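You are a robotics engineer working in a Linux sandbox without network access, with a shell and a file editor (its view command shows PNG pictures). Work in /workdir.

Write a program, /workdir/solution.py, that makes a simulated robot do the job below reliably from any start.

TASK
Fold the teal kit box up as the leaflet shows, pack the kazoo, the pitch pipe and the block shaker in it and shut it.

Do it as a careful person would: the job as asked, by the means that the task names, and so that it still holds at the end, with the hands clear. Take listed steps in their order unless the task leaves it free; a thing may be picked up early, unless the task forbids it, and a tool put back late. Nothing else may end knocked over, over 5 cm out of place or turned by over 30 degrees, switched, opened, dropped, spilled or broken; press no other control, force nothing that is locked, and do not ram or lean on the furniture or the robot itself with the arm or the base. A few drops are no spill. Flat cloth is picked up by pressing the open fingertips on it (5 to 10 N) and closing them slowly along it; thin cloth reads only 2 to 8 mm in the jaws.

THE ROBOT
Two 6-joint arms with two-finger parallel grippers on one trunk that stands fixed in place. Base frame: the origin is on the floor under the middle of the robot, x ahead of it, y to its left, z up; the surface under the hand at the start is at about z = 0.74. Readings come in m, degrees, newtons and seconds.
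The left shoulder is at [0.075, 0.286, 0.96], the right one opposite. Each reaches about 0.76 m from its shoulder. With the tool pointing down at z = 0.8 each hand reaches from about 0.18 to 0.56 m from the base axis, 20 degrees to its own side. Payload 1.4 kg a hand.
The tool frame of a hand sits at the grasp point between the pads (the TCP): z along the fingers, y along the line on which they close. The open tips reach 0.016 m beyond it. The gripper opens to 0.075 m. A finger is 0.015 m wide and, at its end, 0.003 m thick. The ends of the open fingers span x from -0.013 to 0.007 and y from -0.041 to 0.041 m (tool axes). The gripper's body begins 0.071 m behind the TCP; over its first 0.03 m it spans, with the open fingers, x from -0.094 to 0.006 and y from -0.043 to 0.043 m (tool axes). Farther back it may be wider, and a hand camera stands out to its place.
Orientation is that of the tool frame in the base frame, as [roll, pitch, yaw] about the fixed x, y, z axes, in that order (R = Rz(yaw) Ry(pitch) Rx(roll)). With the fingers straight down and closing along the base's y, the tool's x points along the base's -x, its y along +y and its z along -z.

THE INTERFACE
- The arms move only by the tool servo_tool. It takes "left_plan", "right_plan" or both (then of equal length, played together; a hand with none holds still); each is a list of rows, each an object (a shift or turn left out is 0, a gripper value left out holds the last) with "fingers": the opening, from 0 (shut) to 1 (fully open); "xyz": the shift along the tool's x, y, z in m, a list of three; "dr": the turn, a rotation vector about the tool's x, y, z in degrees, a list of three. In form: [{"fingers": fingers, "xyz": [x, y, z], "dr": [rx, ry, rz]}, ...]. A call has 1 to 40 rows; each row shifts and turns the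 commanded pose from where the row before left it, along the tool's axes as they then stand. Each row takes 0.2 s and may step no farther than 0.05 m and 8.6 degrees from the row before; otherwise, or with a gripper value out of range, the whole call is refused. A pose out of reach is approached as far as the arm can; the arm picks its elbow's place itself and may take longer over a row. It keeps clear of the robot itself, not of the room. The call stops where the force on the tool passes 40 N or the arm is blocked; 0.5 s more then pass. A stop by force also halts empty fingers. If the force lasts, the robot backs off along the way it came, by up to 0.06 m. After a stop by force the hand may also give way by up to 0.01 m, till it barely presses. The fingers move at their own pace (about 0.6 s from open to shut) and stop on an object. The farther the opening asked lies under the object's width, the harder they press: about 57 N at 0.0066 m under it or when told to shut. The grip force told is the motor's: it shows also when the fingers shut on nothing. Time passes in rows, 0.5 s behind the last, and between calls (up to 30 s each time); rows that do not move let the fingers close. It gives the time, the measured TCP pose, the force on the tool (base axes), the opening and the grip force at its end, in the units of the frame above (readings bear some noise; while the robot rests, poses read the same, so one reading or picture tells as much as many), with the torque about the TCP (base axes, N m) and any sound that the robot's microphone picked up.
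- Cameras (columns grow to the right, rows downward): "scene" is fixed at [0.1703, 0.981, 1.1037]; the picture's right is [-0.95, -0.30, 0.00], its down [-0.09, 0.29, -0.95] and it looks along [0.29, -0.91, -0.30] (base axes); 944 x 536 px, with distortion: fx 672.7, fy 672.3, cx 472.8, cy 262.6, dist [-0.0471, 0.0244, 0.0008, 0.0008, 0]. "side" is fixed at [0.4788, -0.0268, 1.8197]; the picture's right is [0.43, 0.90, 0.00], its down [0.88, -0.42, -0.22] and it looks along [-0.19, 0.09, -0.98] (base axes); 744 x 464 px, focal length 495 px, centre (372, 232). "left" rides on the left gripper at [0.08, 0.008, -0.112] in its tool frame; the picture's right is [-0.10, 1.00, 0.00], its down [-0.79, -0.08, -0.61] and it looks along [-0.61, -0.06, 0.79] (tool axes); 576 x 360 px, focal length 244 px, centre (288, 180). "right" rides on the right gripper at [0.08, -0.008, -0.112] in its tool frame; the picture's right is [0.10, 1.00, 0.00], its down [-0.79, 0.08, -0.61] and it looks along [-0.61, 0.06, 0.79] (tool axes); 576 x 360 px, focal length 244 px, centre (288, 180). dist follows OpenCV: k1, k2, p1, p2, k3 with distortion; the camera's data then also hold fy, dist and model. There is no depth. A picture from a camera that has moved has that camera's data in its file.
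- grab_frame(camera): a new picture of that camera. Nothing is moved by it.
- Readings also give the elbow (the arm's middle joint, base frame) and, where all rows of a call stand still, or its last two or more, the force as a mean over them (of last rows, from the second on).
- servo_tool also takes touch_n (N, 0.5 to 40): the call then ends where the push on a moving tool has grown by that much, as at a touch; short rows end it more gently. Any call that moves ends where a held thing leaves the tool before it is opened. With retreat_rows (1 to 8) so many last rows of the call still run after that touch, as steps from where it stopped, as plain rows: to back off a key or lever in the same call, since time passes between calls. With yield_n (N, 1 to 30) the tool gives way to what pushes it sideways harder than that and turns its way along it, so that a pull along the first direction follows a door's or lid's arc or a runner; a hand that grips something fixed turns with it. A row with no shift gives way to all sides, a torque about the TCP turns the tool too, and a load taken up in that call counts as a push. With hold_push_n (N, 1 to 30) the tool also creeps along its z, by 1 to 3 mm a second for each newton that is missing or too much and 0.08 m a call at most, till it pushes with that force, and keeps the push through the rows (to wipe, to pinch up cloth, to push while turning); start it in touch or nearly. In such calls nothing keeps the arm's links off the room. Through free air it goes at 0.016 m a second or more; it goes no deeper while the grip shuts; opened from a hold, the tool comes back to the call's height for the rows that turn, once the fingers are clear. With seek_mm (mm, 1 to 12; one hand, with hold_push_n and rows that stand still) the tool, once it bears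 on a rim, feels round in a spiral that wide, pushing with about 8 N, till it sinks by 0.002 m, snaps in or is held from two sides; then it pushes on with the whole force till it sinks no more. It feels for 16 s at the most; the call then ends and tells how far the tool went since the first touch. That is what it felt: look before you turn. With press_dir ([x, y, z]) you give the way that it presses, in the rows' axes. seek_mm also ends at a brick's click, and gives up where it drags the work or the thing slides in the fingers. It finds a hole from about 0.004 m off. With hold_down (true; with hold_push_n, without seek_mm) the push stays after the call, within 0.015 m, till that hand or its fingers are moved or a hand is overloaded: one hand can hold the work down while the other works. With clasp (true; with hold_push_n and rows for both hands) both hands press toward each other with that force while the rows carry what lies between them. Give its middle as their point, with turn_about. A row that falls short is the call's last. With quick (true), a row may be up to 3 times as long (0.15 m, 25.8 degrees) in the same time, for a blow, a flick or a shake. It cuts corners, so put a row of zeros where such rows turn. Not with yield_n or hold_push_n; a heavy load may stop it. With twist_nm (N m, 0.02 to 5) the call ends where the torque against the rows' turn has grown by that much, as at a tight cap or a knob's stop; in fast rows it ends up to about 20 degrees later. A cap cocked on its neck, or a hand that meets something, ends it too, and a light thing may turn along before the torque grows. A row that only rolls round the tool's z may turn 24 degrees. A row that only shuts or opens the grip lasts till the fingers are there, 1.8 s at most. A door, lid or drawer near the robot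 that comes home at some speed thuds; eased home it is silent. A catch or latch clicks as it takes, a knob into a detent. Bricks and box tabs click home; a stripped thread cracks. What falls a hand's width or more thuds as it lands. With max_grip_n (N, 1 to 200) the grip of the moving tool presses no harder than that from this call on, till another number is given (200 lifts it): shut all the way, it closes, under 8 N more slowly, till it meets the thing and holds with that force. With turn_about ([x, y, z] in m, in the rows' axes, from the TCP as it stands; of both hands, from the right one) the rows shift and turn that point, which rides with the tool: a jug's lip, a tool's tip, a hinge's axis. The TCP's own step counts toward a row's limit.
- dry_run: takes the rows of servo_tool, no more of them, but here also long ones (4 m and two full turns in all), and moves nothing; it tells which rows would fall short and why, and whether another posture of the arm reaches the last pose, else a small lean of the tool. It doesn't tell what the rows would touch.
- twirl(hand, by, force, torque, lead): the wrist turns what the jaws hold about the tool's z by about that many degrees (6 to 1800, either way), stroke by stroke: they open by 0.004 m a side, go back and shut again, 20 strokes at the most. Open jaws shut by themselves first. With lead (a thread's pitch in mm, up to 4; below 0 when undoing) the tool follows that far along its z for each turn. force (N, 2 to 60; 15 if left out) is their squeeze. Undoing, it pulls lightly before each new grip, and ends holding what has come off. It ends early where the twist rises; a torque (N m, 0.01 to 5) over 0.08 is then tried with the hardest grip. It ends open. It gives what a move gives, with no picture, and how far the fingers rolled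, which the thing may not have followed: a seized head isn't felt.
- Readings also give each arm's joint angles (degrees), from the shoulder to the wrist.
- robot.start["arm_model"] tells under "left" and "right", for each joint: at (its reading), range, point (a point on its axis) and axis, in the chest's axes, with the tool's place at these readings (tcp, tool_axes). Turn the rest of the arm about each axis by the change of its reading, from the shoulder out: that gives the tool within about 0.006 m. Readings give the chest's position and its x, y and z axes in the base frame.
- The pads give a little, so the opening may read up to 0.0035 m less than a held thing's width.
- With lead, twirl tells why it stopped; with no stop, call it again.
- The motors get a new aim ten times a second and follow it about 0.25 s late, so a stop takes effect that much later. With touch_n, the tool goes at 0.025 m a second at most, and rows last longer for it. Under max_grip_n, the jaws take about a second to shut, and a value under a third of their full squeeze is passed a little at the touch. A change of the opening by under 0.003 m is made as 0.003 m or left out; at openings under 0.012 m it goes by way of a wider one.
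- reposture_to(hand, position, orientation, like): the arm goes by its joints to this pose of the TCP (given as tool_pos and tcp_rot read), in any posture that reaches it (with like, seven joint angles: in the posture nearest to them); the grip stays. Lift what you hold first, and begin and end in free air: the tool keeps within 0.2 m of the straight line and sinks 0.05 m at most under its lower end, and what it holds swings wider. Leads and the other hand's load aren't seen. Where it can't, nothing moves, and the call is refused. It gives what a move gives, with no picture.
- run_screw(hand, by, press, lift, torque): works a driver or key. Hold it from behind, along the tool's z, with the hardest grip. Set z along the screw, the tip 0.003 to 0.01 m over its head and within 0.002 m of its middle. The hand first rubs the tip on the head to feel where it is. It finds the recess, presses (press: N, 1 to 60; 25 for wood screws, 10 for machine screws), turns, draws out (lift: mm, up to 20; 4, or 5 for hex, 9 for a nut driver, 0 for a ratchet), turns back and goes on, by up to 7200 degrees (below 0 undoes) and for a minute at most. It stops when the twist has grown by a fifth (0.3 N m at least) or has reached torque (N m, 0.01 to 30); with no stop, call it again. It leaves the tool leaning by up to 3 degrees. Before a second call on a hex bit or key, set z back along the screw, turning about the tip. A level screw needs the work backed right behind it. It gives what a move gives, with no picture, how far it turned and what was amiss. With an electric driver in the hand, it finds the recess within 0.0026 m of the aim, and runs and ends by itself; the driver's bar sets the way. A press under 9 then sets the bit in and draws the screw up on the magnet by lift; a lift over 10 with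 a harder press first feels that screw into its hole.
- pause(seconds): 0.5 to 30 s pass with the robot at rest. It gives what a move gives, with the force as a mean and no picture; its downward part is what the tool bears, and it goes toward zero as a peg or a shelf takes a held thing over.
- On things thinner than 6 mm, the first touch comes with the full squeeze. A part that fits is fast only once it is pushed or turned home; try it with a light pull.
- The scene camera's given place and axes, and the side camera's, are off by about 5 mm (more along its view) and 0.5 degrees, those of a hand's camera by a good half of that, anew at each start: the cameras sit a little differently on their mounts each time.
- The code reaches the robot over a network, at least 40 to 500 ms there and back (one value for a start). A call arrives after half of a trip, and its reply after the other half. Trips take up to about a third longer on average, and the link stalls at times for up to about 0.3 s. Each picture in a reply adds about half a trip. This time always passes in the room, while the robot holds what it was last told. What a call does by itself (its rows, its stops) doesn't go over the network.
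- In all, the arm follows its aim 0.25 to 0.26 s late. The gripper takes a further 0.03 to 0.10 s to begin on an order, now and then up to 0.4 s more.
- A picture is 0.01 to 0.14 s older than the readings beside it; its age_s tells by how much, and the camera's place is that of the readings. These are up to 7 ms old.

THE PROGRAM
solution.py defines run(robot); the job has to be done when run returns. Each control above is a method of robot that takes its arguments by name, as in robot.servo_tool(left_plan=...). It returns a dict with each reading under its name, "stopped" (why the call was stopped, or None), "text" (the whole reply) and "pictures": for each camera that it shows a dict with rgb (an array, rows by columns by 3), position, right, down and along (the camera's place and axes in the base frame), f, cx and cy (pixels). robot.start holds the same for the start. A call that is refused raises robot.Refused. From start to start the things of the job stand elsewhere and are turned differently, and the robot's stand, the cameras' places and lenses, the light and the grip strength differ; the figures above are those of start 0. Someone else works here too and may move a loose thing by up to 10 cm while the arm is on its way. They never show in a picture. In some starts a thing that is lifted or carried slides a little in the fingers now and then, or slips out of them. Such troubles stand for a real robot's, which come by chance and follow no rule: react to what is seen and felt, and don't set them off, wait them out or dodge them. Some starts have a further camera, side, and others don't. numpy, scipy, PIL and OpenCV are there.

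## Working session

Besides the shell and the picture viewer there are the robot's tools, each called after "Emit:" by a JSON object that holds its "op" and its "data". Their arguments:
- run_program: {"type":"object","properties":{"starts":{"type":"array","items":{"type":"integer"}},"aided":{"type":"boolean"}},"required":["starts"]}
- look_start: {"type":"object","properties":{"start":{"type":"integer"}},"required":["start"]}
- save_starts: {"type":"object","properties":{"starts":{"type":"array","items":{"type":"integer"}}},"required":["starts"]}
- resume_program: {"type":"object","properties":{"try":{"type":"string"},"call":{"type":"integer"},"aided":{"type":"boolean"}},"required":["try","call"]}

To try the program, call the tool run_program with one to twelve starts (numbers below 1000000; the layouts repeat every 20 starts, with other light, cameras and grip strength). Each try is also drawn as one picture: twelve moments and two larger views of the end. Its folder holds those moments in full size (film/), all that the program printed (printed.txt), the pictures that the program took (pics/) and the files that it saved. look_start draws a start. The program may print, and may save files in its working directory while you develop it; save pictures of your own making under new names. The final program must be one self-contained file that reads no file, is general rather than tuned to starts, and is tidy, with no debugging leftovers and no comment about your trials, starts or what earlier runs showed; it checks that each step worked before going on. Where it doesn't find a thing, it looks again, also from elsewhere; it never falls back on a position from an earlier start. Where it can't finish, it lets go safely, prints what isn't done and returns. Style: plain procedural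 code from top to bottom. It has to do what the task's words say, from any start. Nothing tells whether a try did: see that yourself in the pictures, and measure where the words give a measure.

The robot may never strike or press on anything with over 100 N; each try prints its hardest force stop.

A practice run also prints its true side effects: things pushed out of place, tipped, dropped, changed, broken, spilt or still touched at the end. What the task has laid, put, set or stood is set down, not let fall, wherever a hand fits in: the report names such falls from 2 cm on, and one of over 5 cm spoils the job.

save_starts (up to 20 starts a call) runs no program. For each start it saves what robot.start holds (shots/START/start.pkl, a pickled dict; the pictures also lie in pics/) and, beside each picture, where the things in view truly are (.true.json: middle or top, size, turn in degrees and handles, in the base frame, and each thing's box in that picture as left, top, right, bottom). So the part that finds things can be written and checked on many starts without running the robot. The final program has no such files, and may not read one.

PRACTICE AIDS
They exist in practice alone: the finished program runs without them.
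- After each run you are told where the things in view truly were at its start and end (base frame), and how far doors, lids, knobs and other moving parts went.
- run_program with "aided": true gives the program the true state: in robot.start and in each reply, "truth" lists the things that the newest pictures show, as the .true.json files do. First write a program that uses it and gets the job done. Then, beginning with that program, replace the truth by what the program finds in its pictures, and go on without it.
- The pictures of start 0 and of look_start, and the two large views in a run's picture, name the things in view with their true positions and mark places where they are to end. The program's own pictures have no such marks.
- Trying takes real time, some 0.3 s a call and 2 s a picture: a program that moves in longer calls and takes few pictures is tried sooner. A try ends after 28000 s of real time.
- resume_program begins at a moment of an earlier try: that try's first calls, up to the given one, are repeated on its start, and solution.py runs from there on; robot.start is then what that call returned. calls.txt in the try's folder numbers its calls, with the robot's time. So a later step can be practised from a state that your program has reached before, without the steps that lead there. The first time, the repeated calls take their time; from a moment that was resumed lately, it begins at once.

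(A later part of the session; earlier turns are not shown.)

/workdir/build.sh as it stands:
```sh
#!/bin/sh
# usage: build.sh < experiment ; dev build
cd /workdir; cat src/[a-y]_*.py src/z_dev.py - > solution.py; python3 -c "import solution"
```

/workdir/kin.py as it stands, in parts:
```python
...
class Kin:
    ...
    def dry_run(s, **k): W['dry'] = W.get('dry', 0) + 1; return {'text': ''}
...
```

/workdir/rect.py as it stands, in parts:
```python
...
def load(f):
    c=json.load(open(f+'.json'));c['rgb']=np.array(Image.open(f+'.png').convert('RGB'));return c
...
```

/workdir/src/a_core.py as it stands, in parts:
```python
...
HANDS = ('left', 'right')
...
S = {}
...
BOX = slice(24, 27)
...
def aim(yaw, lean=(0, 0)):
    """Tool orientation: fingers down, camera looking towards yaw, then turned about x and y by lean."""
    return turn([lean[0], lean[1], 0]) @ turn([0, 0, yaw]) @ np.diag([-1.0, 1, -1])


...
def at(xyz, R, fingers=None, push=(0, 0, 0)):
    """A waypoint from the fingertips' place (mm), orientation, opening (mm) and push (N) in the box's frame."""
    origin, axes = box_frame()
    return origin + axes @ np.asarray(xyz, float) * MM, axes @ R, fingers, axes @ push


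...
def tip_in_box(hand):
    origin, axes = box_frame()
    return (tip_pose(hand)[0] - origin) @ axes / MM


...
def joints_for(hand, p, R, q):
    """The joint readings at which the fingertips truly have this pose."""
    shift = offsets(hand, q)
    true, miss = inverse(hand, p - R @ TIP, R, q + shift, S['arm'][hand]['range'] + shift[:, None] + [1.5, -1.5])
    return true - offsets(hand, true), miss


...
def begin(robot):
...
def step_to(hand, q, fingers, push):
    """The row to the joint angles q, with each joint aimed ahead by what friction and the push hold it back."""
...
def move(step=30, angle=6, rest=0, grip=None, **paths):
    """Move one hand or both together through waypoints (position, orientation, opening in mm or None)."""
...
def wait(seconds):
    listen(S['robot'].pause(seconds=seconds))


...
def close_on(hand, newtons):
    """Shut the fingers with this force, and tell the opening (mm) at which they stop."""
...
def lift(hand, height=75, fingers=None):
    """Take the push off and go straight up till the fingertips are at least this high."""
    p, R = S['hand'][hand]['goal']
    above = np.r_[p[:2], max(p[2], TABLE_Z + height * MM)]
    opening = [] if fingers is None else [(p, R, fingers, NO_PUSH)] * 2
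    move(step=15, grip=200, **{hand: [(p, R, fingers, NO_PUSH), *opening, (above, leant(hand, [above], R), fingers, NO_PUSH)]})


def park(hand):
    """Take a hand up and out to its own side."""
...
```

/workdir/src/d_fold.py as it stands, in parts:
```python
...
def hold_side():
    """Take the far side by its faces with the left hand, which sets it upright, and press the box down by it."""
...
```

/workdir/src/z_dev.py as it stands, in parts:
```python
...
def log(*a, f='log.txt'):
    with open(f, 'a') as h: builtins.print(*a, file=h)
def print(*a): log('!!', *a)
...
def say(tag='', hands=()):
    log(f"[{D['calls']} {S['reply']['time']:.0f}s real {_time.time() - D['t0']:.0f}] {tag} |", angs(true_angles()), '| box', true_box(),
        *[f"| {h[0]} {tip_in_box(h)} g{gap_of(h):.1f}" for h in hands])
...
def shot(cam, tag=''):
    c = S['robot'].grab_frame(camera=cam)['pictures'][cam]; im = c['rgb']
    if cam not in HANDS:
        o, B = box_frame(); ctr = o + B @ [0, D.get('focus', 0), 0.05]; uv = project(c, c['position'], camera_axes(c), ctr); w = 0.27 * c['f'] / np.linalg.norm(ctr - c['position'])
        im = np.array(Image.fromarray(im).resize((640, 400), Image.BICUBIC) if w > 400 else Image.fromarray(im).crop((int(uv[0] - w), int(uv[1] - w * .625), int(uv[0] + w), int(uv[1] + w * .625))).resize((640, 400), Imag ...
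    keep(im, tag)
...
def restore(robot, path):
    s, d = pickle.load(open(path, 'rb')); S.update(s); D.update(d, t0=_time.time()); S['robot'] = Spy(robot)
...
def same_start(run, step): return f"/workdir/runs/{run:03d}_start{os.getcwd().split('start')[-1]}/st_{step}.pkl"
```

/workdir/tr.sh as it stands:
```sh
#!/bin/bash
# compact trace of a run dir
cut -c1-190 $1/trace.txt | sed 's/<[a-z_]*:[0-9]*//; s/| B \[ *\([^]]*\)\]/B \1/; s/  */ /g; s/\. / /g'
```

```bash
cd /workdir && ./tr.sh runs/067_start6 | tail -32; echo; ./tr.sh runs/068_start13 | tail -32; ls runs/067_start6 runs/067_start6/film
```

```text
268 774s lift:341 | B 412 125 -16 | l[-6.7 23.3 72.8] g0.0/37 F[ 0 -0 -2.] 
269 778s travel:225 | B 412 125 -16 | l[95 38.6 78.1] g36.1/0 F[-7 -0 -1.] 
270 779s hold_side:1062 | B 412 125 -16 | l[95.3 38 48.7] g36.1/0 F[ 1 -0 2.] 
271 782s hold_side:1064 | fS80 B 406 128 -17 | l[81.5 37.1 11.2] g8.1/0 F[ 5 1 -1.] 
272 783s close_on:289 | fS90 B 409 125 -15 | l[80.6 37.3 11.1] g2.2/31 F[4 0 0.] 
273 784s close_on:289 | B 409 125 -15 | l[80.6 37.3 11.1] g2.2/31 F[ 4 1 -1.] 
274 786s hold_side:1067 | B 409 125 -15 | l[79.3 38.3 8.4] g2.2/31 F[ 2 0 10.] 
275 788s roll_inner_wall:1083 | B 409 125 -15 | r[ -14.1 -163.5 66.1] g50.1/0 F[1 2 2.] 
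276 794s roll_inner_wall:1084 | nS90 nFE99 FW76 WT93 IW15 fFE91 B 409 125 -15 | r[-14.6 -73 26.1] g51.5/1 F[-1 -1 7.] 
277 796s roll_inner_wall:1089 | nS89 nFE89 FW79 WT70 IW52 fFE89 B 409 125 -15 | r[-14.6 -72.7 24.2] g42.6/1 F[ 0 -0 2.] stopped in row 4 (right hand): the held thing left the tool
278 798s roll_inner_wall:1089 | WT60 IW68 B 409 124 -15 | r[-13.2 -74.1 19.4] g41.7/5 F[ 1 -1 6.] 
279 800s roll_inner_wall:1089 | FW86 WT72 IW76 B 409 123 -15 | r[-13.2 -75.8 9.2] g33.3/1 F[ 0 -0 0.] stopped in row 4 (right hand): the held thing left the tool; the commanded p
280 802s roll_inner_wall:1089 | IW77 B 408 122 -15 | r[-13.3 -78.6 11.9] g30.5/1 F[-1 -1 1.] 
281 804s roll_inner_wall:1089 | nFE90 FW88 WT79 IW85 B 408 122 -15 | r[-15.3 -81.8 7 ] g20.7/1 F[-3 -2 1.] 
282 807s roll_inner_wall:1089 | nS88 FW90 WT70 IW107 B 408 123 -15 | r[-15.3 -86 8.4] g11.8/1 F[ 0 -0 -0.] stopped in row 7 (right hand): the held thing left the tool; the comma
283 808s roll_inner_wall:1089 | B 408 123 -15 | r[-15.6 -85.7 9.5] g11.8/1 F[-0 0 -2.] 
284 809s close_on:289 | FW90 WT69 IW111 fFE90 B 408 123 -15 | r[-15.6 -86 9.5] g8.7/31 F[ 1 -0 0.] 
285 810s close_on:289 | B 408 123 -15 | r[-15.6 -86 9.5] g8.7/31 F[ 1 0 -0.] 
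286 816s roll_inner_wall:1094 | B 408 123 -15 
287 818s lift:341 | nS80 nFE83 FW52 WT44 IW64 fFE87 B 408 123 -15 | r[-18 -84.1 96.6] g49.8/0 F[-3 -3 -2.] 

234 740s lift:341 | fBE73 B 406 139 -14 | l[-8.4 24.5 73.3] g0.0/38 F[-0 1 -0.] 
235 744s travel:225 | B 406 139 -14 | l[93.9 39.4 77.7] g35.8/0 F[-6 -0 -0.] 
236 746s hold_side:1062 | B 406 139 -14 | l[95.6 38.8 48.9] g35.8/0 F[0 0 1.] 
237 748s hold_side:1064 | fS80 B 401 142 -16 | l[83.6 38.1 12.3] g8.3/0 F[ 4 1 -1.] 
238 750s close_on:289 | fS90 fFE87 B 404 138 -14 | l[81.6 38.3 12.4] g2.2/33 F[5 1 0.] 
239 751s close_on:289 | B 404 138 -14 | l[81.6 38.3 12.4] g2.2/32 F[ 4 1 -0.] 
240 753s hold_side:1067 | B 403 138 -14 | l[79.7 39.1 10.3] g2.2/32 F[-0 1 10.] 
241 756s roll_inner_wall:1083 | B 403 138 -14 | r[ -17.6 -164.9 65.9] g50.2/0 F[-0 -1 1.] 
242 762s roll_inner_wall:1084 | nS79 FW91 nFE101 WT18 IW77 fFE90 B 403 138 -14 | r[-15.7 -70.5 31.7] g51.5/2 F[-0 -1 6.] 
243 764s roll_inner_wall:1089 | nS82 nFE92 WT22 IW97 B 403 139 -14 | r[-16.4 -70 25.7] g41.3/2 F[-1 -0 1.] stopped in row 4 (right hand): the held thing left the tool; the comma
244 766s roll_inner_wall:1089 | IW101 B 403 139 -14 | r[-16.3 -72.5 21.4] g41.3/1 F[-2 -2 8.] 
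245 768s roll_inner_wall:1089 | nS84 WT26 IW109 B 403 139 -14 | r[-16.9 -72.4 21.7] g32.0/4 F[ 0 -0 1.] stopped in row 6 (right hand): the held thing left the tool; the commanded 
246 770s roll_inner_wall:1089 | nFE91 IW112 B 403 139 -14 | r[-16.8 -73.5 19 ] g31.7/1 F[-1 -4 6.] 
247 773s roll_inner_wall:1089 | nS87 nFE90 WT37 IW120 B 403 139 -14 | r[-16.9 -77.4 17.6] g20.8/3 F[ 1 -1 2.] stopped in row 7 (right hand): the held thing left the tool; the comm
248 774s roll_inner_wall:1089 | WT36 IW121 B 403 139 -14 | r[-16.3 -78.1 16.4] g20.5/2 F[-1 -1 4.] 
249 777s roll_inner_wall:1089 | nS87 WT52 IW122 B 404 139 -14 | r[-16.5 -82.6 14.4] g10.9/8 F[0 2 2.] stopped in row 6 (right hand): the held thing left the tool; the commanded pos
250 778s roll_inner_wall:1089 | WT53 B 404 139 -14 | r[-16.6 -83.2 14.3] g10.9/7 F[-3 -5 1.] 
251 779s close_on:289 | WT56 B 404 139 -14 | r[-16.6 -84.1 14.2] g8.3/31 F[-3 -6 1.] 
252 780s close_on:289 | WT57 B 404 139 -14 | r[-16.6 -84.2 14.2] g8.3/30 F[-3 -5 3.] 
253 786s roll_inner_wall:1094 | IW121 B 404 138 -14 
254 789s lift:341 | nS80 FW52 nFE83 WT32 IW67 fFE88 B 403 139 -14 | r[-15 -82.7 98.5] g50.2/0 F[-2 -4 -1.] 
runs/067_start6:
calls.txt
film
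film.png
log.txt
pics
printed.txt
solution.py
trace.txt

runs/067_start6/film:
00_0s.png
01_28s.png
02_67s.png
03_101s.png
04_153s.png
05_196s.png
06_277s.png
07_343s.png
08_483s.png
09_600s.png
10_771s.png
11_818s.png
```

```bash
cd /workdir && grep -l "click" runs/*/log.txt | head; for f in $(grep -l "click" runs/*/log.txt | head -3); do echo == $f; grep -B14 -A4 "click" $f | cut -c1-220 | head -60; done
```

```text
runs/032_start13/log.txt
runs/033_start13/log.txt
runs/055_start16/log.txt
runs/058_start1/log.txt
runs/058_start10/log.txt
runs/058_start13/log.txt
runs/058_start16/log.txt
runs/058_start6/log.txt
runs/064_start13/log.txt
== runs/032_start13/log.txt
0 (32, 79, array([-5.7,  1.9,  0.4,  0.1,  0. ,  0.1])) [372.3  91.6  -6.8]
[262] press 0 | nS=88.7 FW=89.5 nFE=89.6 WT=80.2 IW=98.8 fS=88.7 nBE=82.9 fFE=89.6 fBE=70.8 | box [372.  97.  -6.] z0 t0 | r [ -5.4 -81.2  48.1] g0.0/36 F[-0.2 -1.9  3.8]
[] ['stopped', 'text', 'truth', 'pictures']
   SOUND heard: click, click
ERR Failed("a move was cut short: ['right hand out of reach, approached as far as the arm can: row 1 (row 1: the arm would meet the other arm; short by 0.01 m and 1.0 degrees)']") ["exp:move(step=3, right=[at((-5, -81, 4
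[263] end | nS=88.7 FW=89.4 nFE=89.6 WT=80.6 IW=98.4 fS=88.7 nBE=82.9 fFE=89.6 fBE=70.8 | box [372.  97.  -6.] z1 t0 | l [-8.3 22.  76. ] g0.0/40 F[-0.8  0.5 -1.6] | r [ -5.8 -81.5  47.6] g0.0/36 F[-3.8 -4.7  5.4]
== runs/033_start13/log.txt
   SOUND heard: click, click
[262] press | nS=88.7 FW=89.4 nFE=89.6 WT=81.2 IW=97.8 fS=88.7 nBE=82.9 fFE?=89.6 fBE=70.8 | box [372.  97.  -6.] z1 t0 | r [ -4.  -81.1  44.9] g0.0/36 F[ 0.2  0.2 17.1]
[263] up | nS=88.7 FW=89.4 nFE=89.6 WT=81.4 IW=97.6 fS=88.7 nBE=82.9 fFE?=89.6 fBE=70.8 | box [372.  97.  -6.] z1 t0 | l [-104.9  278.3  201.4] g0.0/41 F[ 0.2 -0.6 -1.6] | r [ -3.5 -84.1  96.7] g0.0/36 F[-2.3 -3.1 -1.8]
== state seated after call 264
208 (208, 247, array([-2.4,  1.3,  1.5, -0.4, -0.1,  0.5])) [373.2  89.5  -7.3]
== runs/055_start16/log.txt
  283 fit l ok 142/198 d[ 3.  3. -0.] WT9/4(n52) box [379. 118.   1.] err [ 5. -2. -0.]
     pinch IW i19 g75 F15 A8 | i15 g65 F15 A9 | i6 g40 F17 A44 bias -2
  294 fit l BAD 51/172 d[-1. -1.  0.] WT63/5(n19) box [379. 118.   1.] err [  3. -22.  -0.]
  294 fit l BAD 36/216 d[-5. -3. -0.] WT114/5(n0) box [400.  -5.   0.] err [  24. -145.   -1.]
  296 fit l BAD 69/222 d[-0. -1.  0.] WT65/5(n24) box [379. 118.   1.] err [  3. -22.  -0.]
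  296 fit l ok 168/241 d[ 3.  3. -0.] WT15/5(n55) box [381. 138.   1.] err [ 5. -2. -0.]
     pinch IW i18 g75 F14 A17 | i17 g65 F14 A17 | i12 g41 F18 A55 | i13 g40 F25 A59 bias -2
  308 fit l BAD 56/170 d[-2. -3. -0.] WT63/6(n23) box [381. 138.   1.] err [ -1. -20.   2.]
  308 fit l BAD 30/225 d[-0.  5. -0.] WT114/6(n0) box [395.  30.  -3.] err [  13. -128.   -2.]
  310 fit l BAD 79/239 d[-2. -4.  0.] WT66/6(n29) box [381. 138.   1.] err [ -1. -20.   2.]
  310 fit l ok 170/266 d[ 6. -5. -0.] WT25/6(n55) box [387. 157.  -1.] err [ 5. -1. -0.]
     pinch IW i22 g75 F14 A30 | i19 g63 F14 A30 | i20 g43 F22 A94 | i21 g24 F24 A122 | i22 g24 F27 A124 | i20 g13 F24 A151 bias -2
  325 fit l ok 126/172 d[-3. -0.  0.] WT86/10(n27) box [390. 157.  -1.] err [ 5. -2. -0.]
  331 fit r ok 158/338 d[ 9. -0. -1.] WT86/10(n55) box [385. 155.  -2.] err [ 0. -4. -1.]
!! Trying to fold the front wall up and lock its inner wall: the inner wall's tabs do not click into their slots.
[379 967s real 992] FAILED | FW42 WT10 nFE72 IW34 nS77 fFE74 fS78 nBE87 fBE70 | box [380. 143.  -1.] | l [-93.9 264.6 249.1] g0.0 | r [ 45.  -79.4  88.2] g0.0
  386 fit l ok 73/179 d[-1. 10.  0.] FW1/42(n35) WT77/10(n29) box [384. 147.  -1.] err [ 4.  4. -0.]
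  388 fit l ok 70/170 d[0. 0. 0.] WT79/10(n31) box [384. 147.  -1.] err [ 4.  4. -0.]
  394 fit r BAD 86/274 d[2. 7. 0.] WT78/10(n0) box [384. 147.  -1.] err [ 4.  4. -0.]
```

```bash
cd /workdir && python3 - <<'E'
import json,glob
f=sorted(glob.glob('shots/13/pics/*scene*.true.json'))[0]
t=json.load(open(f))
t=t if isinstance(t,list) else t.get('things',t)
for x in t:
    if 'box' in x['name']: print(json.dumps(x)[:420])
E
```

```text
{"name": "teal kit box", "centre": [0.365, 0.103, 0.741], "size": [0.163, 0.173, 0.003], "yaw": -3.0, "tilt": 0, "foot_top_z": [0.74, 0.743], "box": [351, 268, 508, 351]}
{"name": "teal kit box inside", "top": [0.365, 0.104, 0.743], "size": [0.136, 0.136], "yaw": -3.0}
{"name": "teal kit box left side", "centre": [0.261, 0.108, 0.741], "moves": "turns", "axis": [0.06, 1.0, 0.0], "pivot": [0.283, 0.107, 0.741], "now": 0.0, "shut_open": [90.0, 0.0], "box": [446, 294, 532, 361]}
{"name": "teal kit box front wall", "centre": [0.359, -0.007, 0.741], "moves": "turns", "axis": [-1.0, 0.06, 0.0], "pivot": [0.36, 0.016, 0.741], "now": -0.0, "shut_open": [90.0, 0.0], "box": [421, 256, 522, 294]}
{"name": "teal kit box left front ear", "centre": [0.255, -0.003, 0.741], "handles": [[0.263, -0.026, 0.741]], "moves": "turns", "axis": [-1.0, 0.06, 0.0], "pivot": [0.256, 0.025, 0.741], "now": -0.0, "shut_open": [90.0, 0.0], "box": [509, 279, 543, 302]}
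{"name": "teal kit box wall top", "centre": [0.357, -0.032, 0.741], "moves": "turns", "axis": [-1.0, 0.06, 0.0], "pivot": [0.357, -0.029, 0.741], "now": -0.0, "shut_open": [90.0, 0.0], "box": [438, 256, 521, 280]}
{"name": "teal kit box inner wall", "centre": [0.356, -0.058, 0.741], "handles": [[0.355, -0.072, 0.741]], "moves": "turns", "axis": [-1.0, 0.06, 0.0], "pivot": [0.357, -0.036, 0.741], "now": 0.0, "shut_open": [90.0, 0.0], "box": [440, 247, 532, 279]}
{"name": "teal kit box back wall", "centre": [0.371, 0.212, 0.741], "moves": "turns", "axis": [1.0, -0.06, 0.0], "pivot": [0.37, 0.189, 0.741], "now": -0.0, "shut_open": [90.0, 0.0], "box": [329, 315, 445, 369]}
{"name": "teal kit box right side", "centre": [0.469, 0.097, 0.741], "moves": "turns", "axis": [-0.06, -1.0, 0.0], "pivot": [0.446, 0.098, 0.741], "now": 0.0, "shut_open": [90.0, 0.0], "box": [329, 262, 419, 315]}
{"name": "teal kit box left back ear", "centre": [0.267, 0.217, 0.741], "handles": [[0.277, 0.235, 0.741]], "moves": "turns", "axis": [1.0, -0.06, 0.0], "pivot": [0.265, 0.191, 0.741], "now": 0.0, "shut_open": [90.0, 0.0], "box": [425, 350, 474, 379]}
{"name": "teal kit box right front ear", "centre": [0.462, -0.015, 0.741], "handles": [[0.457, -0.037, 0.741]], "moves": "turns", "axis": [-1.0, 0.06, 0.0], "pivot": [0.465, 0.014, 0.741], "now": -0.0, "shut_open": [90.0, 0.0], "box": [399, 250, 438, 268]}
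{"name": "teal kit box right back ear", "centre": [0.475, 0.205, 0.741], "handles": [[0.471, 0.225, 0.741]], "moves": "turns", "axis": [1.0, -0.06, 0.0], "pivot": [0.474, 0.18, 0.741], "now": 0.0, "shut_open": [90.0, 0.0], "box": [310, 306, 351, 332]}
```

```bash
cd /workdir && cut -c1-260 runs/031_start13/log.txt | tail -40; sed -n '/^def exp/,$p' runs/031_start13/solution.py | cut -c1-200
```

```text
[235] (-53, 28, 0, 46, (0, -6)) O [-96.9  37.2] I [-50.5  37.9] g46 lean 1 | nS=91.8 FW=91.0 nFE=108.9 WT=82.9 IW=19.9 fS=90.0 nBE=82.9 fFE=101.1 fBE=71.7 | box [372.  98.  -6.] z0 t0
[236] (-64, 22, 0, 23, (0, -6)) O [-87.5  36.2] I [-61.6  36.4] g26 lean 1 | nS=91.8 FW=90.8 nFE=104.4 WT=66.9 IW=50.9 fS=88.7 nBE=82.9 fFE=96.2 fBE=71.7 | box [372.  98.  -6.] z0 t0
[237] (-64, 20, 0, 34, (0, -6)) O [-95.8  21.1] I [-61.9  21.6] g34 lean 1 | nS=89.9 FW=88.0 nFE=89.9 WT=96.2 IW=44.1 fS=89.9 nBE=82.9 fFE=89.5 fBE=71.7 | box [372.  98.  -6.] z0 t0
[238] (-68, 18, 0, 19, (0, -5)) O [-89.   19.7] I [-69.5  19.6] g20 lean -0 | nS=90.0 FW=88.7 nFE=89.5 WT=97.6 IW=60.3 fS=90.0 nBE=82.9 fFE=89.5 fBE=71.7 | box [372.  98.  -6.] z0 t0
[239] (-68, 17, 0, 29, (0, -4)) O [-92.5  11.5] I [-63.7  12. ] g29 lean 1 | nS=89.9 FW=88.4 nFE=89.5 WT=96.6 IW=56.0 fS=89.9 nBE=82.9 fFE=89.5 fBE=71.7 | box [372.  98.  -6.] z0 t0
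[240] (-69, 18, -3, 19, (0, -1)) O [-88.9  12.5] I [-67.1  11.8] g22 lean -2 | nS=89.1 FW=90.5 nFE=90.0 WT=87.8 IW=71.7 fS=89.2 nBE=82.9 fFE=90.0 fBE=71.7 | box [372.  98.  -6.] z1 t0
== state half after call 240
[241] (-72, 19, -3, 17, (0, 0), 8) O [-89.3  13.4] I [-79.7  12.9] g10 lean -3 | nS=89.1 FW=90.5 nFE=90.0 WT=70.0 IW=110.1 fS=89.1 nBE=82.9 fFE=90.0 fBE=71.7 | box [372.  98.  -6.] z0 t0
[242] (-74, 20, 0, 15, (0, 0), 8) O [-88.7  13.4] I [-79.7  13.3] g9 lean -0 | nS=88.6 FW=90.0 nFE=89.6 WT=70.1 IW=110.0 fS=88.7 nBE=82.9 fFE=89.6 fBE=71.7 | box [372.  98.  -6.] z0 t0
[243] (-75, 21, 5, 13, (0, 0), 6) O [-88.3  13.6] I [-79.   14.2] g9 lean 4 | nS=88.5 FW=90.0 nFE=89.6 WT=68.2 IW=111.8 fS=88.7 nBE=82.9 fFE=89.6 fBE=71.7 | box [372.  98.  -6.] z0 t0
[244] (-76, 21, 10, 12, (0, 0), 6) O [-89.1  13.3] I [-77.4  15.1] g12 lean 9 | nS=88.5 FW=89.9 nFE=89.6 WT=63.0 IW=113.2 fS=88.6 nBE=82.9 fFE=89.6 fBE=71.1 | box [372.  97.  -7.] z0 t0
[245] (-77, 21, 5, 11, (0, 0), 6) O [-89.4  13.1] I [-80.1  13.7] g9 lean 4 | nS=88.5 FW=89.9 nFE=89.6 WT=70.7 IW=109.4 fS=88.6 nBE=82.9 fFE=89.6 fBE=71.0 | box [372.  97.  -7.] z0 t0
[246] (-78, 20, 0, 10, (0, 0), 5) O [-89.2  12.9] I [-80.6  12.8] g9 lean -0 | nS=88.5 FW=90.0 nFE=89.6 WT=73.5 IW=106.8 fS=88.6 nBE=82.9 fFE=89.6 fBE=71.0 | box [372.  97.  -7.] z0 t0
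[247] (-78, 19, -4, 10, (0, -3), 5) O [-90.4  12.6] I [-81.1  12. ] g9 lean -4 | nS=88.6 FW=90.6 nFE=90.0 WT=75.9 IW=104.5 fS=88.7 nBE=82.9 fFE=90.0 fBE=71.0 | box [372.  97.  -6.] z0 t0
[248] squeeze O [-90.5  12.8] I [-81.2  12.1] g9 lean -4 | nS=88.6 FW=90.6 nFE=90.0 WT=76.0 IW=104.4 fS=88.7 nBE=82.9 fFE=90.0 fBE=71.0 | box [372.  97.  -6.] z1 t0
[251] open | nS=88.5 FW=89.6 nFE=89.6 WT=75.6 IW=103.2 fS=88.6 nBE=82.9 fFE=89.6 fBE=71.0 | box [372.  97.  -6.] z0 t0 | r [-17.6 -84.1  14.9] g60.2/0 F[ 0.3  3.9 -0.2]
[253] up | nS=88.5 FW=89.6 nFE=89.6 WT=75.6 IW=103.2 fS=88.6 nBE=82.9 fFE=89.6 fBE=71.0 | box [372.  97.  -6.] z0 t0 | r [-15.1 -84.8  97.1] g60.2/0 F[-0.4 -1.8 -3.1]
== state front after call 255
def exp(robot):
    restore(robot, '/workdir/runs/028_start13/st_pulled.pkl'); D['focus'] = -0.08
    roll_inner_wall('right')
    lift('left'); shot('scene', 'fw'); dump('front')
```

```bash
cd /workdir
cat > exp069.py <<'E'
def exp(robot):
    restore(robot, same_start(58, 5))
    lift('left'); hold_side()
    def by_inner(y, z, lean, gap=50, push=0, order=-1, side=0):
        R = aim(0, (lean, 0))
        return at(np.array([-15, y, z]) - R[:, 1] * gap / 2, R, gap if order == -1 else order, (0, -side, -push))
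    def by_outer(lean, gap, push=0, z=15):
        R = aim(0, (lean, 0))
        return at(np.array([-15, -88, z]) + R[:, 1] * gap / 2, R, gap, (0, 0, -push))
    def firm(*w, **how):
        for _ in range(3):
            try:
                return move(step=2, angle=2, rest=1, right=w, **how)
            except Slipped:
                pass
    move(step=12, grip=200, right=[by_inner(-145, 112, 15), by_inner(-140, 72, 15)])
    move(step=5, angle=3, rest=1, right=[by_inner(-115, 73, 18), by_inner(-90, 81, 25), by_inner(-70, 77, 32, 54),
                                         by_inner(-58, 66, 38, 56, 2), by_inner(-54, 53, 40, 54, 4), by_inner(-53, 47, 40, 52, 6)])
    for wedge in ((34, 42, 6), (24, 32, 4), (12, 21, 2), (2, 14, 1)):
        firm(by_outer(*wedge), grip=25)
    close_on('right', 20); say('closed', HANDS)
    y, z = tip_in_box('right')[1:]
    for lean in (-2, -6, -10):
        g = 9 - 33 * np.sin(np.radians(lean))
        firm(by_inner(y + 4.5, z, lean, g, 0, None)); say(f'lean {lean}', ['right'])
    for push in (6, 12, 17):
        if S['clicks'] < 2:
            firm(by_inner(y + 4.5, z, lean, g, push, None)); say(f'push {push}', ['right'])
    wait(4); shot('scene', 'held')
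    firm(*[by_inner(y + 4.5, z, lean, gap, 0) for gap in (g, g + 5, g + 10)], grip=200); say('outer off', ['right'])
    firm(by_inner(y + 8, z, lean, g + 14, 0)); say('inner off', ['right'])
    firm(by_inner(y + 14, z, lean, g + 20, 0)); say('inner off', ['right'])
    lift('right', 100); say('up', HANDS)
E
./build.sh < exp069.py
```

```text
(no output)
```

Emit:
{"op": "resume_program", "data": {"try": "058_start6", "call": 267, "aided": true}}

```text
start 6: the program ran to its end; ended at 812 s after 21 calls; force stops 0; side effects: wb box front is still touched; wb box inner is still touched; wb box right side is still touched; picture: runs/069_start6/film.png
truly, at the start (base frame, m): teal kit box middle [0.482, 0.163, 0.741], turned 24.0 degrees; kazoo middle [0.415, -0.081, 0.753], turned -4.0 degrees; teal kit box inside top [0.482, 0.164, 0.743], turned 24.0 degrees; pitch pipe middle [0.545, -0.192, 0.749], turned -105.0 degrees; block shaker middle [0.706, -0.077, 0.755], turned 180.0 degrees; teal kit box left side middle [0.387, 0.12, 0.741], turned to 0.0 degrees (shut 90.0, open 0.0); teal kit box left back ear middle [0.343, 0.219, 0.741], turned to 0.0 degrees (shut 90.0, open 0.0); teal kit box left front ear middle [0.433, 0.018, 0.741], turned to -0.0 degrees (shut 90.0, open 0.0); teal kit box back wall middle [0.437, 0.262, 0.741], turned to -0.0 degrees (shut 90.0, open 0.0); teal kit box front wall middle [0.527, 0.063, 0.741], turned to -0.0 degrees (shut 90.0, open 0.0); teal kit box left lid wing middle [0.307, 0.321, 0.741], turned to 0.0 degrees (shut 90.0, open 0.0); teal kit box wall top middle [0.538, 0.04, 0.741], turned to -0.0 degrees (shut 90.0, open 0.0); teal kit box inner wall middle [0.548, 0.016, 0.741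], turned to 0.0 degrees (shut 90.0, open 0.0); teal kit box lid middle [0.394, 0.357, 0.741], turned to 0.0 degrees (shut 90.0, open 0.0); teal kit box right side middle [0.577, 0.206, 0.741], turned to 0.0 degrees (shut 90.0, open 0.0); teal kit box right back ear middle [0.532, 0.305, 0.741], turned to 0.0 degrees (shut 90.0, open 0.0)
truly, at the end (base frame, m): teal kit box middle [0.409, 0.125, 0.742], turned -15.0 degrees; kazoo middle [0.429, -0.259, 0.753], turned 13.0 degrees; teal kit box inside top [0.41, 0.126, 0.743], turned -15.0 degrees; pitch pipe middle [0.545, -0.192, 0.749], turned -105.0 degrees; block shaker middle [0.706, -0.077, 0.755], turned 180.0 degrees; teal kit box inner wall middle [0.388, 0.048, 0.767], turned to 110.0 degrees (shut 90.0, open 0.0); teal kit box front wall middle [0.386, 0.042, 0.764], turned to 90.5 degrees (shut 90.0, open 0.0); teal kit box wall top middle [0.387, 0.045, 0.788], turned to 70.0 degrees (shut 90.0, open 0.0); teal kit box left front ear middle [0.335, 0.059, 0.765], turned to 90.0 degrees (shut 90.0, open 0.0); teal kit box right back ear middle [0.489, 0.198, 0.764], turned to 69.9 degrees (shut 90.0, open 0.0); teal kit box right side middle [0.488, 0.103, 0.764], turned to 89.6 degrees (shut 90.0, open 0.0); teal kit box right front ear middle [0.438, 0.03, 0.764], turned to 90.0 degrees (shut 90.0, open 0.0); teal kit box back wall middle [0.438, 0.23, 0.741], turned to 0.1 degrees (shut 90.0, open 0.0); teal kit box left side middle [0.33, 0.147, 0.764], turned to 88.3 degrees (shut 90.0, open 0.0); teal kit box left back ear middle [0.377, 0.223, 0.765], turned to 84.0 degrees (shut 90.0, open 0.0); teal kit box right lid wing middle [0.558, 0.308, 0.742], turned to 0.0 degrees (shut 90.0, open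 0.0)
truly, parts that move: teal kit box left side turns from 90 (shut) to 0 (open) degrees: 0 at the start, 0 to 90.6 on the way, 88.3 at the end; teal kit box left back ear turns from 90 (shut) to 0 (open) degrees: 0 at the start, 0 to 84 on the way, 84 at the end; teal kit box left front ear turns from 90 (shut) to 0 (open) degrees: -0 at the start, -0 to 100.1 on the way, 90 at the end; teal kit box back wall turns from 90 (shut) to 0 (open) degrees: -0 at the start, -0 to 0.1 on the way, 0.1 at the end; teal kit box front wall turns from 90 (shut) to 0 (open) degrees: -0 at the start, -0 to 90.6 on the way, 90.5 at the end; teal kit box left lid wing turns from 90 (shut) to 0 (open) degrees: 0 at the start, 0 to 0 on the way, 0 at the end; teal kit box wall top turns from 90 (shut) to 0 (open) degrees: -0 at the start, -0 to 93 on the way, 70 at the end; teal kit box inner wall turns from 90 (shut) to 0 (open) degrees: 0 at the start, 0 to 110.2 on the way, 110 at the end
```

Emit:
{"op": "resume_program", "data": {"try": "058_start13", "call": 233, "aided": true}}

```text
start 13: the program ran to its end; ended at 786 s after 24 calls; force stops 0; side effects: wb box front is still touched; wb box inner is still touched; wb box right side is still touched; picture: runs/070_start13/film.png
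truly, at the start (base frame, m): teal kit box middle [0.365, 0.103, 0.741], turned -3.0 degrees; kazoo middle [0.323, -0.196, 0.753], turned 91.0 degrees; teal kit box inside top [0.365, 0.104, 0.743], turned -3.0 degrees; pitch pipe middle [0.555, -0.205, 0.749], turned 166.0 degrees; block shaker middle [0.412, -0.341, 0.755], turned -123.0 degrees; teal kit box left side middle [0.261, 0.108, 0.741], turned to 0.0 degrees (shut 90.0, open 0.0); teal kit box front wall middle [0.359, -0.007, 0.741], turned to -0.0 degrees (shut 90.0, open 0.0); teal kit box left front ear middle [0.255, -0.003, 0.741], turned to -0.0 degrees (shut 90.0, open 0.0); teal kit box wall top middle [0.357, -0.032, 0.741], turned to -0.0 degrees (shut 90.0, open 0.0); teal kit box inner wall middle [0.356, -0.058, 0.741], turned to 0.0 degrees (shut 90.0, open 0.0); teal kit box back wall middle [0.371, 0.212, 0.741], turned to -0.0 degrees (shut 90.0, open 0.0); teal kit box right side middle [0.469, 0.097, 0.741], turned to 0.0 degrees (shut 90.0, open 0.0); teal kit box left back ear middle [0.267, 0.217, 0.741], turned to 0.0 degrees (shut 90.0, open 0.0); teal kit box right front ear middle [0.462, -0.015, 0.741], turned to -0.0 degrees (shut 90.0, open 0.0); teal kit box right back ear middle [0.475, 0.205, 0.741], turned to 0.0 degrees (shut 90.0, open 0.0); leaflet middle [0.61, 0.089, 0.873], turned -91.0 degrees
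truly, at the end (base frame, m): teal kit box middle [0.405, 0.138, 0.745], turned -14.0 degrees; kazoo middle [0.323, -0.196, 0.753], turned 91.0 degrees; teal kit box inside top [0.406, 0.139, 0.747], turned -14.0 degrees; pitch pipe middle [0.555, -0.205, 0.749], turned 166.0 degrees; block shaker middle [0.412, -0.341, 0.755], turned -123.0 degrees; teal kit box inner wall middle [0.387, 0.061, 0.775], turned to 119.1 degrees (shut 90.0, open 0.0); teal kit box front wall middle [0.385, 0.055, 0.772], turned to 90.6 degrees (shut 90.0, open 0.0); teal kit box wall top middle [0.386, 0.059, 0.795], turned to 60.4 degrees (shut 90.0, open 0.0); teal kit box left front ear middle [0.334, 0.07, 0.772], turned to 90.0 degrees (shut 90.0, open 0.0); teal kit box right back ear middle [0.482, 0.213, 0.764], turned to 73.4 degrees (shut 90.0, open 0.0); teal kit box right side middle [0.484, 0.119, 0.768], turned to 90.5 degrees (shut 90.0, open 0.0); teal kit box right front ear middle [0.437, 0.045, 0.771], turned to 90.0 degrees (shut 90.0, open 0.0); teal kit box back wall middle [0.431, 0.244, 0.742], turned to 2.4 degrees (shut 90.0, open 0.0); teal kit box left side middle [0.325, 0.158, 0.768], turned to 87.9 degrees (shut 90.0, open 0.0); teal kit box left back ear middle [0.37, 0.234, 0.765], turned to 86.9 degrees (shut 90.0, open 0.0); leaflet middle [0.633, 0.08, 0.873], turned -97.0 degrees
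truly, parts that move: teal kit box left side turns from 90 (shut) to 0 (open) degrees: 0 at the start, 0 to 87.9 on the way, 87.9 at the end; teal kit box front wall turns from 90 (shut) to 0 (open) degrees: -0 at the start, -0 to 90.7 on the way, 90.6 at the end; teal kit box left front ear turns from 90 (shut) to 0 (open) degrees: -0 at the start, -0 to 102.3 on the way, 90 at the end; teal kit box wall top turns from 90 (shut) to 0 (open) degrees: -0 at the start, -0 to 60.4 on the way, 60.4 at the end; teal kit box inner wall turns from 90 (shut) to 0 (open) degrees: 0 at the start, 0 to 124.4 on the way, 119.1 at the end; teal kit box back wall turns from 90 (shut) to 0 (open) degrees: -0 at the start, -0 to 2.4 on the way, 2.4 at the end; teal kit box right side turns from 90 (shut) to 0 (open) degrees: 0 at the start, 0 to 90.6 on the way, 90.5 at the end; teal kit box left back ear turns from 90 (shut) to 0 (open) degrees: 0 at the start, 0 to 87 on the way, 86.9 at the end
```

```bash
cd /workdir && for d in runs/069_start6 runs/070_start13; do ./tr.sh $d | tail -n +9 | cut -c1-150; cut -c1-250 $d/log.txt | grep -v "left the tool" | tail -8; done
```

```text
276 794s | nS91 nFE100 FW77 WT93 IW14 fFE91 B 409 125 -15 | r[-14 -72.2 26.2] g51.5/2 F[-1 1 6.] 
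277 796s firm:1643 | nS89 nFE89 FW79 WT70 IW51 fFE89 B 409 125 -16 | r[-13.6 -73.4 25.6] g41.7/1 F[ 0 -1 1.] stopped in row 4 (right hand): the held t
278 797s firm:1643 | WT69 IW55 B 409 125 -16 | r[-13.7 -73.9 21.9] g41.7/1 F[1 0 3.] 
279 799s firm:1643 | FW86 WT73 IW69 B 409 125 -15 | r[-13.2 -73.9 14.2] g32.8/2 F[0 1 1.] stopped in row 4 (right hand): the held thing left the tool;
280 801s firm:1643 | IW71 B 409 123 -15 | r[-13.2 -77.5 14.1] g33.0/1 F[-1 -2 3.] 
281 803s firm:1643 | nFE90 FW88 WT83 IW78 B 409 123 -15 | r[-14.5 -80.4 9.7] g21.3/1 F[-2 -3 2.] 
282 805s firm:1643 | nS88 nFE90 FW89 WT76 IW92 B 409 124 -15 | r[-14.8 -83 11 ] g15.7/18 F[-0 -1 0.] 
283 806s close_on:289 | B 409 124 -15 | r[-15 -83.1 10.9] g15.7/18 F[-3 -5 1.] 
284 807s firm:1643 | nFE92 FW91 WT72 IW98 fFE90 B 409 124 -15 | r[-14.9 -83.6 11.1] g15.4/16 F[-2 -6 2.] 
285 809s firm:1643 | nFE90 WT70 IW110 B 409 125 -15 | r[-15.4 -86.3 11.3] g9.5/20 F[ -5 -10 2.] 
286 810s firm:1643 | B 409 125 -15 | r[-15.1 -86 11.5] g9.5/20 F[-1 -5 2.] 
287 811s firm:1643 | B 409 125 -15 | r[-15.1 -86 11.5] g9.5/19 F[-3 -5 2.] 
[283 806s real 61] closed | nS88 nBE84 nFE90 FW89 WT76 IW92 fS90 fBE70 fFE90 | box [409. 124. -15.] | l [80.2 37.  10.6] g2.2 | r [-15.  -83.1  10.9] g15.7
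[284 807s real 65] lean -2 | nS88 nBE84 nFE92 FW91 WT72 IW98 fS90 fBE70 fFE90 | box [409. 124. -15.] | r [-14.9 -83.6  11.1] g15.4
[285 809s real 70] lean -6 | nS88 nBE84 nFE90 FW90 WT70 IW110 fS90 fBE70 fFE90 | box [409. 125. -15.] | r [-15.4 -86.3  11.3] g9.5
[286 810s real 74] lean -10 | nS88 nBE84 nFE90 FW90 WT70 IW110 fS90 fBE70 fFE90 | box [409. 125. -15.] | r [-15.1 -86.   11.5] g9.5
   TEXT right hand out of reach, approached as far as the arm can: row 1 (row 1: the arm would meet the other arm; short by 0.011 m and 1.0 degrees)
ERR Failed('a move was cut short (out of reach)') ['firm:return move(step=2, angle=2, rest=1, right=w, **how)', 'move:play({hand: solve(hand, poses[hand] + poses[hand][-1:] * rest) for han', 'play:send({hand: [step_to(hand, *row) for row in path[firs
[287 811s real 76] end | nS88 nBE84 nFE90 FW90 WT70 IW110 fS90 fBE70 fFE90 | box [409. 125. -15.]
242 762s | nS80 FW91 nFE102 WT18 IW77 fFE90 B 404 138 -14 | r[-14.3 -70.2 31.1] g51.5/1 F[ 0 -0 6.] 
243 764s firm:1643 | nS83 nFE91 WT23 IW102 B 404 138 -14 | r[-15.8 -70.6 22.3] g40.6/2 F[-2 -0 1.] stopped in row 4 (right hand): the held thing left 
244 766s firm:1643 | FW89 nFE90 IW105 B 404 138 -14 | r[-15.1 -73.5 19.8] g40.6/2 F[-0 1 3.] 
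245 768s firm:1643 | nS84 WT26 IW112 B 404 137 -14 | r[-15.9 -73.7 20.7] g31.4/3 F[1 0 1.] stopped in row 6 (right hand): the held thing left the tool
246 770s firm:1643 | IW113 B 404 137 -14 | r[-15.9 -74.7 18.9] g31.0/1 F[-2 -3 5.] 
247 772s firm:1643 | nS87 FW90 WT37 IW120 B 404 138 -14 | r[-15.9 -78.6 17.3] g20.2/4 F[ 0 -1 0.] stopped in row 7 (right hand): the held thing left t
248 773s firm:1643 | WT36 IW121 B 404 138 -14 | r[-15.8 -79.1 16.6] g20.2/2 F[ 0 -1 3.] 
249 776s firm:1643 | WT45 IW123 B 404 138 -14 | r[-16.2 -82 15.1] g14.4/4 F[-3 -4 2.] 
250 777s close_on:289 | nS87 FW91 WT50 IW124 B 404 138 -14 | r[-16.1 -83.6 14.7] g10.2/19 F[-3 -6 2.] 
251 778s close_on:289 | WT56 IW122 B 404 138 -14 | r[-16.3 -84.3 14.7] g8.6/27 F[-2 -3 2.] 
252 779s close_on:289 | WT57 B 404 138 -14 | r[-16.3 -84.3 14.7] g8.6/27 F[-1 -3 1.] 
253 781s firm:1643 | WT59 IW120 B 404 138 -14 | r[-16.5 -85.6 14.8] g8.6/27 F[-3 -6 1.] 
254 782s firm:1643 | WT60 IW120 BW1 B 405 138 -14 | r[-16 -85.5 18.8] g9.0/29 F[-4 -7 0.] 
255 784s firm:1643 | BW2 B 405 138 -14 | r[-15.6 -85.2 21.5] g9.6/32 F[-3 -9 2.] 
256 785s firm:1643 | B 405 138 -14 | r[-15.6 -85.2 21.5] g9.6/33 F[-4 -8 2.] 
[252 779s real 78] closed | nS88 FW91 nFE90 WT57 IW122 fS90 nBE87 fFE90 fBE73 | box [404. 138. -14.] | l [81.9 37.7 12.5] g2.2 | r [-16.3 -84.3  14.7] g8.6
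[253 781s real 81] lean -2 | nS88 FW91 nFE90 WT59 IW120 fS90 nBE87 fFE90 fBE73 | box [404. 138. -14.] | r [-16.5 -85.6  14.8] g8.6
[254 782s real 85] lean -6 | nS88 FW91 nFE90 WT60 IW120 BW1 fS90 nBE87 fFE90 fBE73 | box [405. 138. -14.] | r [-16.  -85.5  18.8] g9.0
[255 784s real 89] lean -10 | nS88 FW91 nFE90 WT60 IW119 BW2 fS91 nBE87 fFE90 fBE73 | box [405. 138. -14.] | r [-15.6 -85.2  21.5] g9.6
   TEXT right hand out of reach, approached as far as the arm can: row 1 (row 1: the arm would meet the other arm; short by 0.012 m and 1.0 degrees)
ERR Failed('a move was cut short (out of reach)') ['firm:return move(step=2, angle=2, rest=1, right=w, **how)', 'move:play({hand: solve(hand, poses[hand] + poses[hand][-1:] * rest) for han', 'play:send({hand: [step_to(hand, *row) for row in path[firs
[256 785s real 91] end | nS88 FW91 nFE90 WT60 IW119 BW2 fS91 nBE87 fFE90 fBE73 | box [405. 138. -14.]
```

```bash
cd /workdir
cat > exp071.py <<'E'
def pair_ok(wl, wr):
    import copy
    saved = copy.deepcopy(S['hand']); plans = {}
    try:
        for h, (p, R, f, push) in (('left', wl), ('right', wr)):
            q0 = S['hand'][h]['q']; q, miss = joints_for(h, p, R, q0)
            if miss > 0.002: return 'x' + h[0]
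            plans[h + '_plan'] = [step_to(h, q0 + (q - q0) * i / 9, f, push * i / 9) for i in range(1, 10)]
        t = S['robot'].r.dry_run(**plans)['text']
        if not re.search(r'short: row [\d, ]*9', t): return 'ok'
        return ('arm' if 'other arm' in t else 'body' if 'body' in t else 'lim') + re.findall(r'short by ([\d.]+) m', t)[-1]
    finally:
        S['hand'] = saved
def exp(robot):
    begin(robot); park('left'); park('right')
    log(S['arm']['left']['range'])
    for box in ((340, 100, 0), (400, 135, -14)):
        S['est'][BOX] = box; log('box', box)
        for pitch in (0, -12, -24):
            hold = at((-55, -83, 12), aim(0, (0, pitch)), 9)
            for yaw in (90, 70, 0, -45, -90):
                log('L pitch', pitch, 'yaw', yaw, [(lean, push, pair_ok(at((62, -80, 49), aim(yaw, (lean, 0)), 0, (0, 0, -push)), hold)) for lean in (-15, -32) for push in (0, 20)])
        for xl in (20, 55):
            for yaw in (0, -30):
                stop = lambda push: at((xl, -70, 9), aim(yaw, (-48, 0)), 14, (0, 0, -push))
                log('B xl', xl, 'yaw', yaw, 'hold', [pair_ok(stop(push), at((-45, -83, 12), aim(0), 9)) for push in (0, 12)],
                    [(yr, pitch, [pair_ok(stop(12), at((-55, -81, 49), aim(yr, (0, pitch)), 0, (0, 0, -push))) for push in (0, 20)]) for yr, pitch in ((90, 0), (90, -20), (45, 0), (-45, 0))])
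E
./build.sh < exp071.py
```

```text
(no output)
```

Emit:
{"op": "run_program", "data": {"starts": [13], "aided": true}}

```text
start 13: the program ran to its end; ended at 79 s after 196 calls; force stops 0; side effects: none; picture: runs/071_start13/film.png
truly, at the start (base frame, m): teal kit box middle [0.365, 0.103, 0.741], turned -3.0 degrees; kazoo middle [0.323, -0.196, 0.753], turned 91.0 degrees; teal kit box inside top [0.365, 0.104, 0.743], turned -3.0 degrees; pitch pipe middle [0.555, -0.205, 0.749], turned 166.0 degrees; block shaker middle [0.412, -0.341, 0.755], turned -123.0 degrees; teal kit box left side middle [0.261, 0.108, 0.741], turned to 0.0 degrees (shut 90.0, open 0.0); teal kit box front wall middle [0.359, -0.007, 0.741], turned to -0.0 degrees (shut 90.0, open 0.0); teal kit box left front ear middle [0.255, -0.003, 0.741], turned to -0.0 degrees (shut 90.0, open 0.0); teal kit box wall top middle [0.357, -0.032, 0.741], turned to -0.0 degrees (shut 90.0, open 0.0); teal kit box inner wall middle [0.356, -0.058, 0.741], turned to 0.0 degrees (shut 90.0, open 0.0); teal kit box back wall middle [0.371, 0.212, 0.741], turned to -0.0 degrees (shut 90.0, open 0.0); teal kit box right side middle [0.469, 0.097, 0.741], turned to 0.0 degrees (shut 90.0, open 0.0); teal kit box left back ear middle [0.267, 0.217, 0.741], turned to 0.0 degrees (shut 90.0, open 0.0); teal kit box right front ear middle [0.462, -0.015, 0.741], turned to -0.0 degrees (shut 90.0, open 0.0); teal kit box right back ear middle [0.475, 0.205, 0.741], turned to 0.0 degrees (shut 90.0, open 0.0); leaflet middle [0.61, 0.089, 0.873], turned -91.0 degrees
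truly, at the end (base frame, m): teal kit box middle [0.365, 0.103, 0.741], turned -3.0 degrees; kazoo middle [0.323, -0.196, 0.753], turned 91.0 degrees; teal kit box inside top [0.365, 0.104, 0.743], turned -3.0 degrees; pitch pipe middle [0.555, -0.205, 0.749], turned 166.0 degrees; block shaker middle [0.412, -0.341, 0.755], turned -123.0 degrees; teal kit box lid flap middle [0.382, 0.415, 0.741], turned to 0.0 degrees (shut 90.0, open 0.0); teal kit box left lid wing middle [0.283, 0.324, 0.741], turned to 0.0 degrees (shut 90.0, open 0.0); teal kit box lid middle [0.377, 0.316, 0.741], turned to 0.0 degrees (shut 90.0, open 0.0); blue patch lead middle [0.265, -0.557, 0.743]; yellow patch lead middle [0.345, -0.557, 0.743]; red patch lead middle [0.425, -0.557, 0.743]; teal kit box right lid wing middle [0.471, 0.313, 0.741], turned to 0.0 degrees (shut 90.0, open 0.0); teal kit box left back ear middle [0.267, 0.217, 0.741], turned to 0.0 degrees (shut 90.0, open 0.0); teal kit box back wall middle [0.371, 0.212, 0.741], turned to -0.0 degrees (shut 90.0, open 0.0); blue patch plug middle [0.285, -0.662, 0.747], turned 12.0 degrees; yellow patch plug middle [0.325, -0.662, 0.747], turned 171.0 degrees
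truly, parts that move: teal kit box left side turns from 90 (shut) to 0 (open) degrees: 0 at the start, 0 to 0 on the way, 0 at the end; teal kit box front wall turns from 90 (shut) to 0 (open) degrees: -0 at the start, -0 to -0 on the way, -0 at the end; teal kit box left front ear turns from 90 (shut) to 0 (open) degrees: -0 at the start, -0 to -0 on the way, -0 at the end; teal kit box wall top turns from 90 (shut) to 0 (open) degrees: -0 at the start, -0 to -0 on the way, -0 at the end; teal kit box inner wall turns from 90 (shut) to 0 (open) degrees: 0 at the start, 0 to 0 on the way, 0 at the end; teal kit box back wall turns from 90 (shut) to 0 (open) degrees: -0 at the start, -0 to -0 on the way, -0 at the end; teal kit box right side turns from 90 (shut) to 0 (open) degrees: 0 at the start, 0 to 0 on the way, 0 at the end; teal kit box left back ear turns from 90 (shut) to 0 (open) degrees: 0 at the start, 0 to 0 on the way, 0 at the end
```

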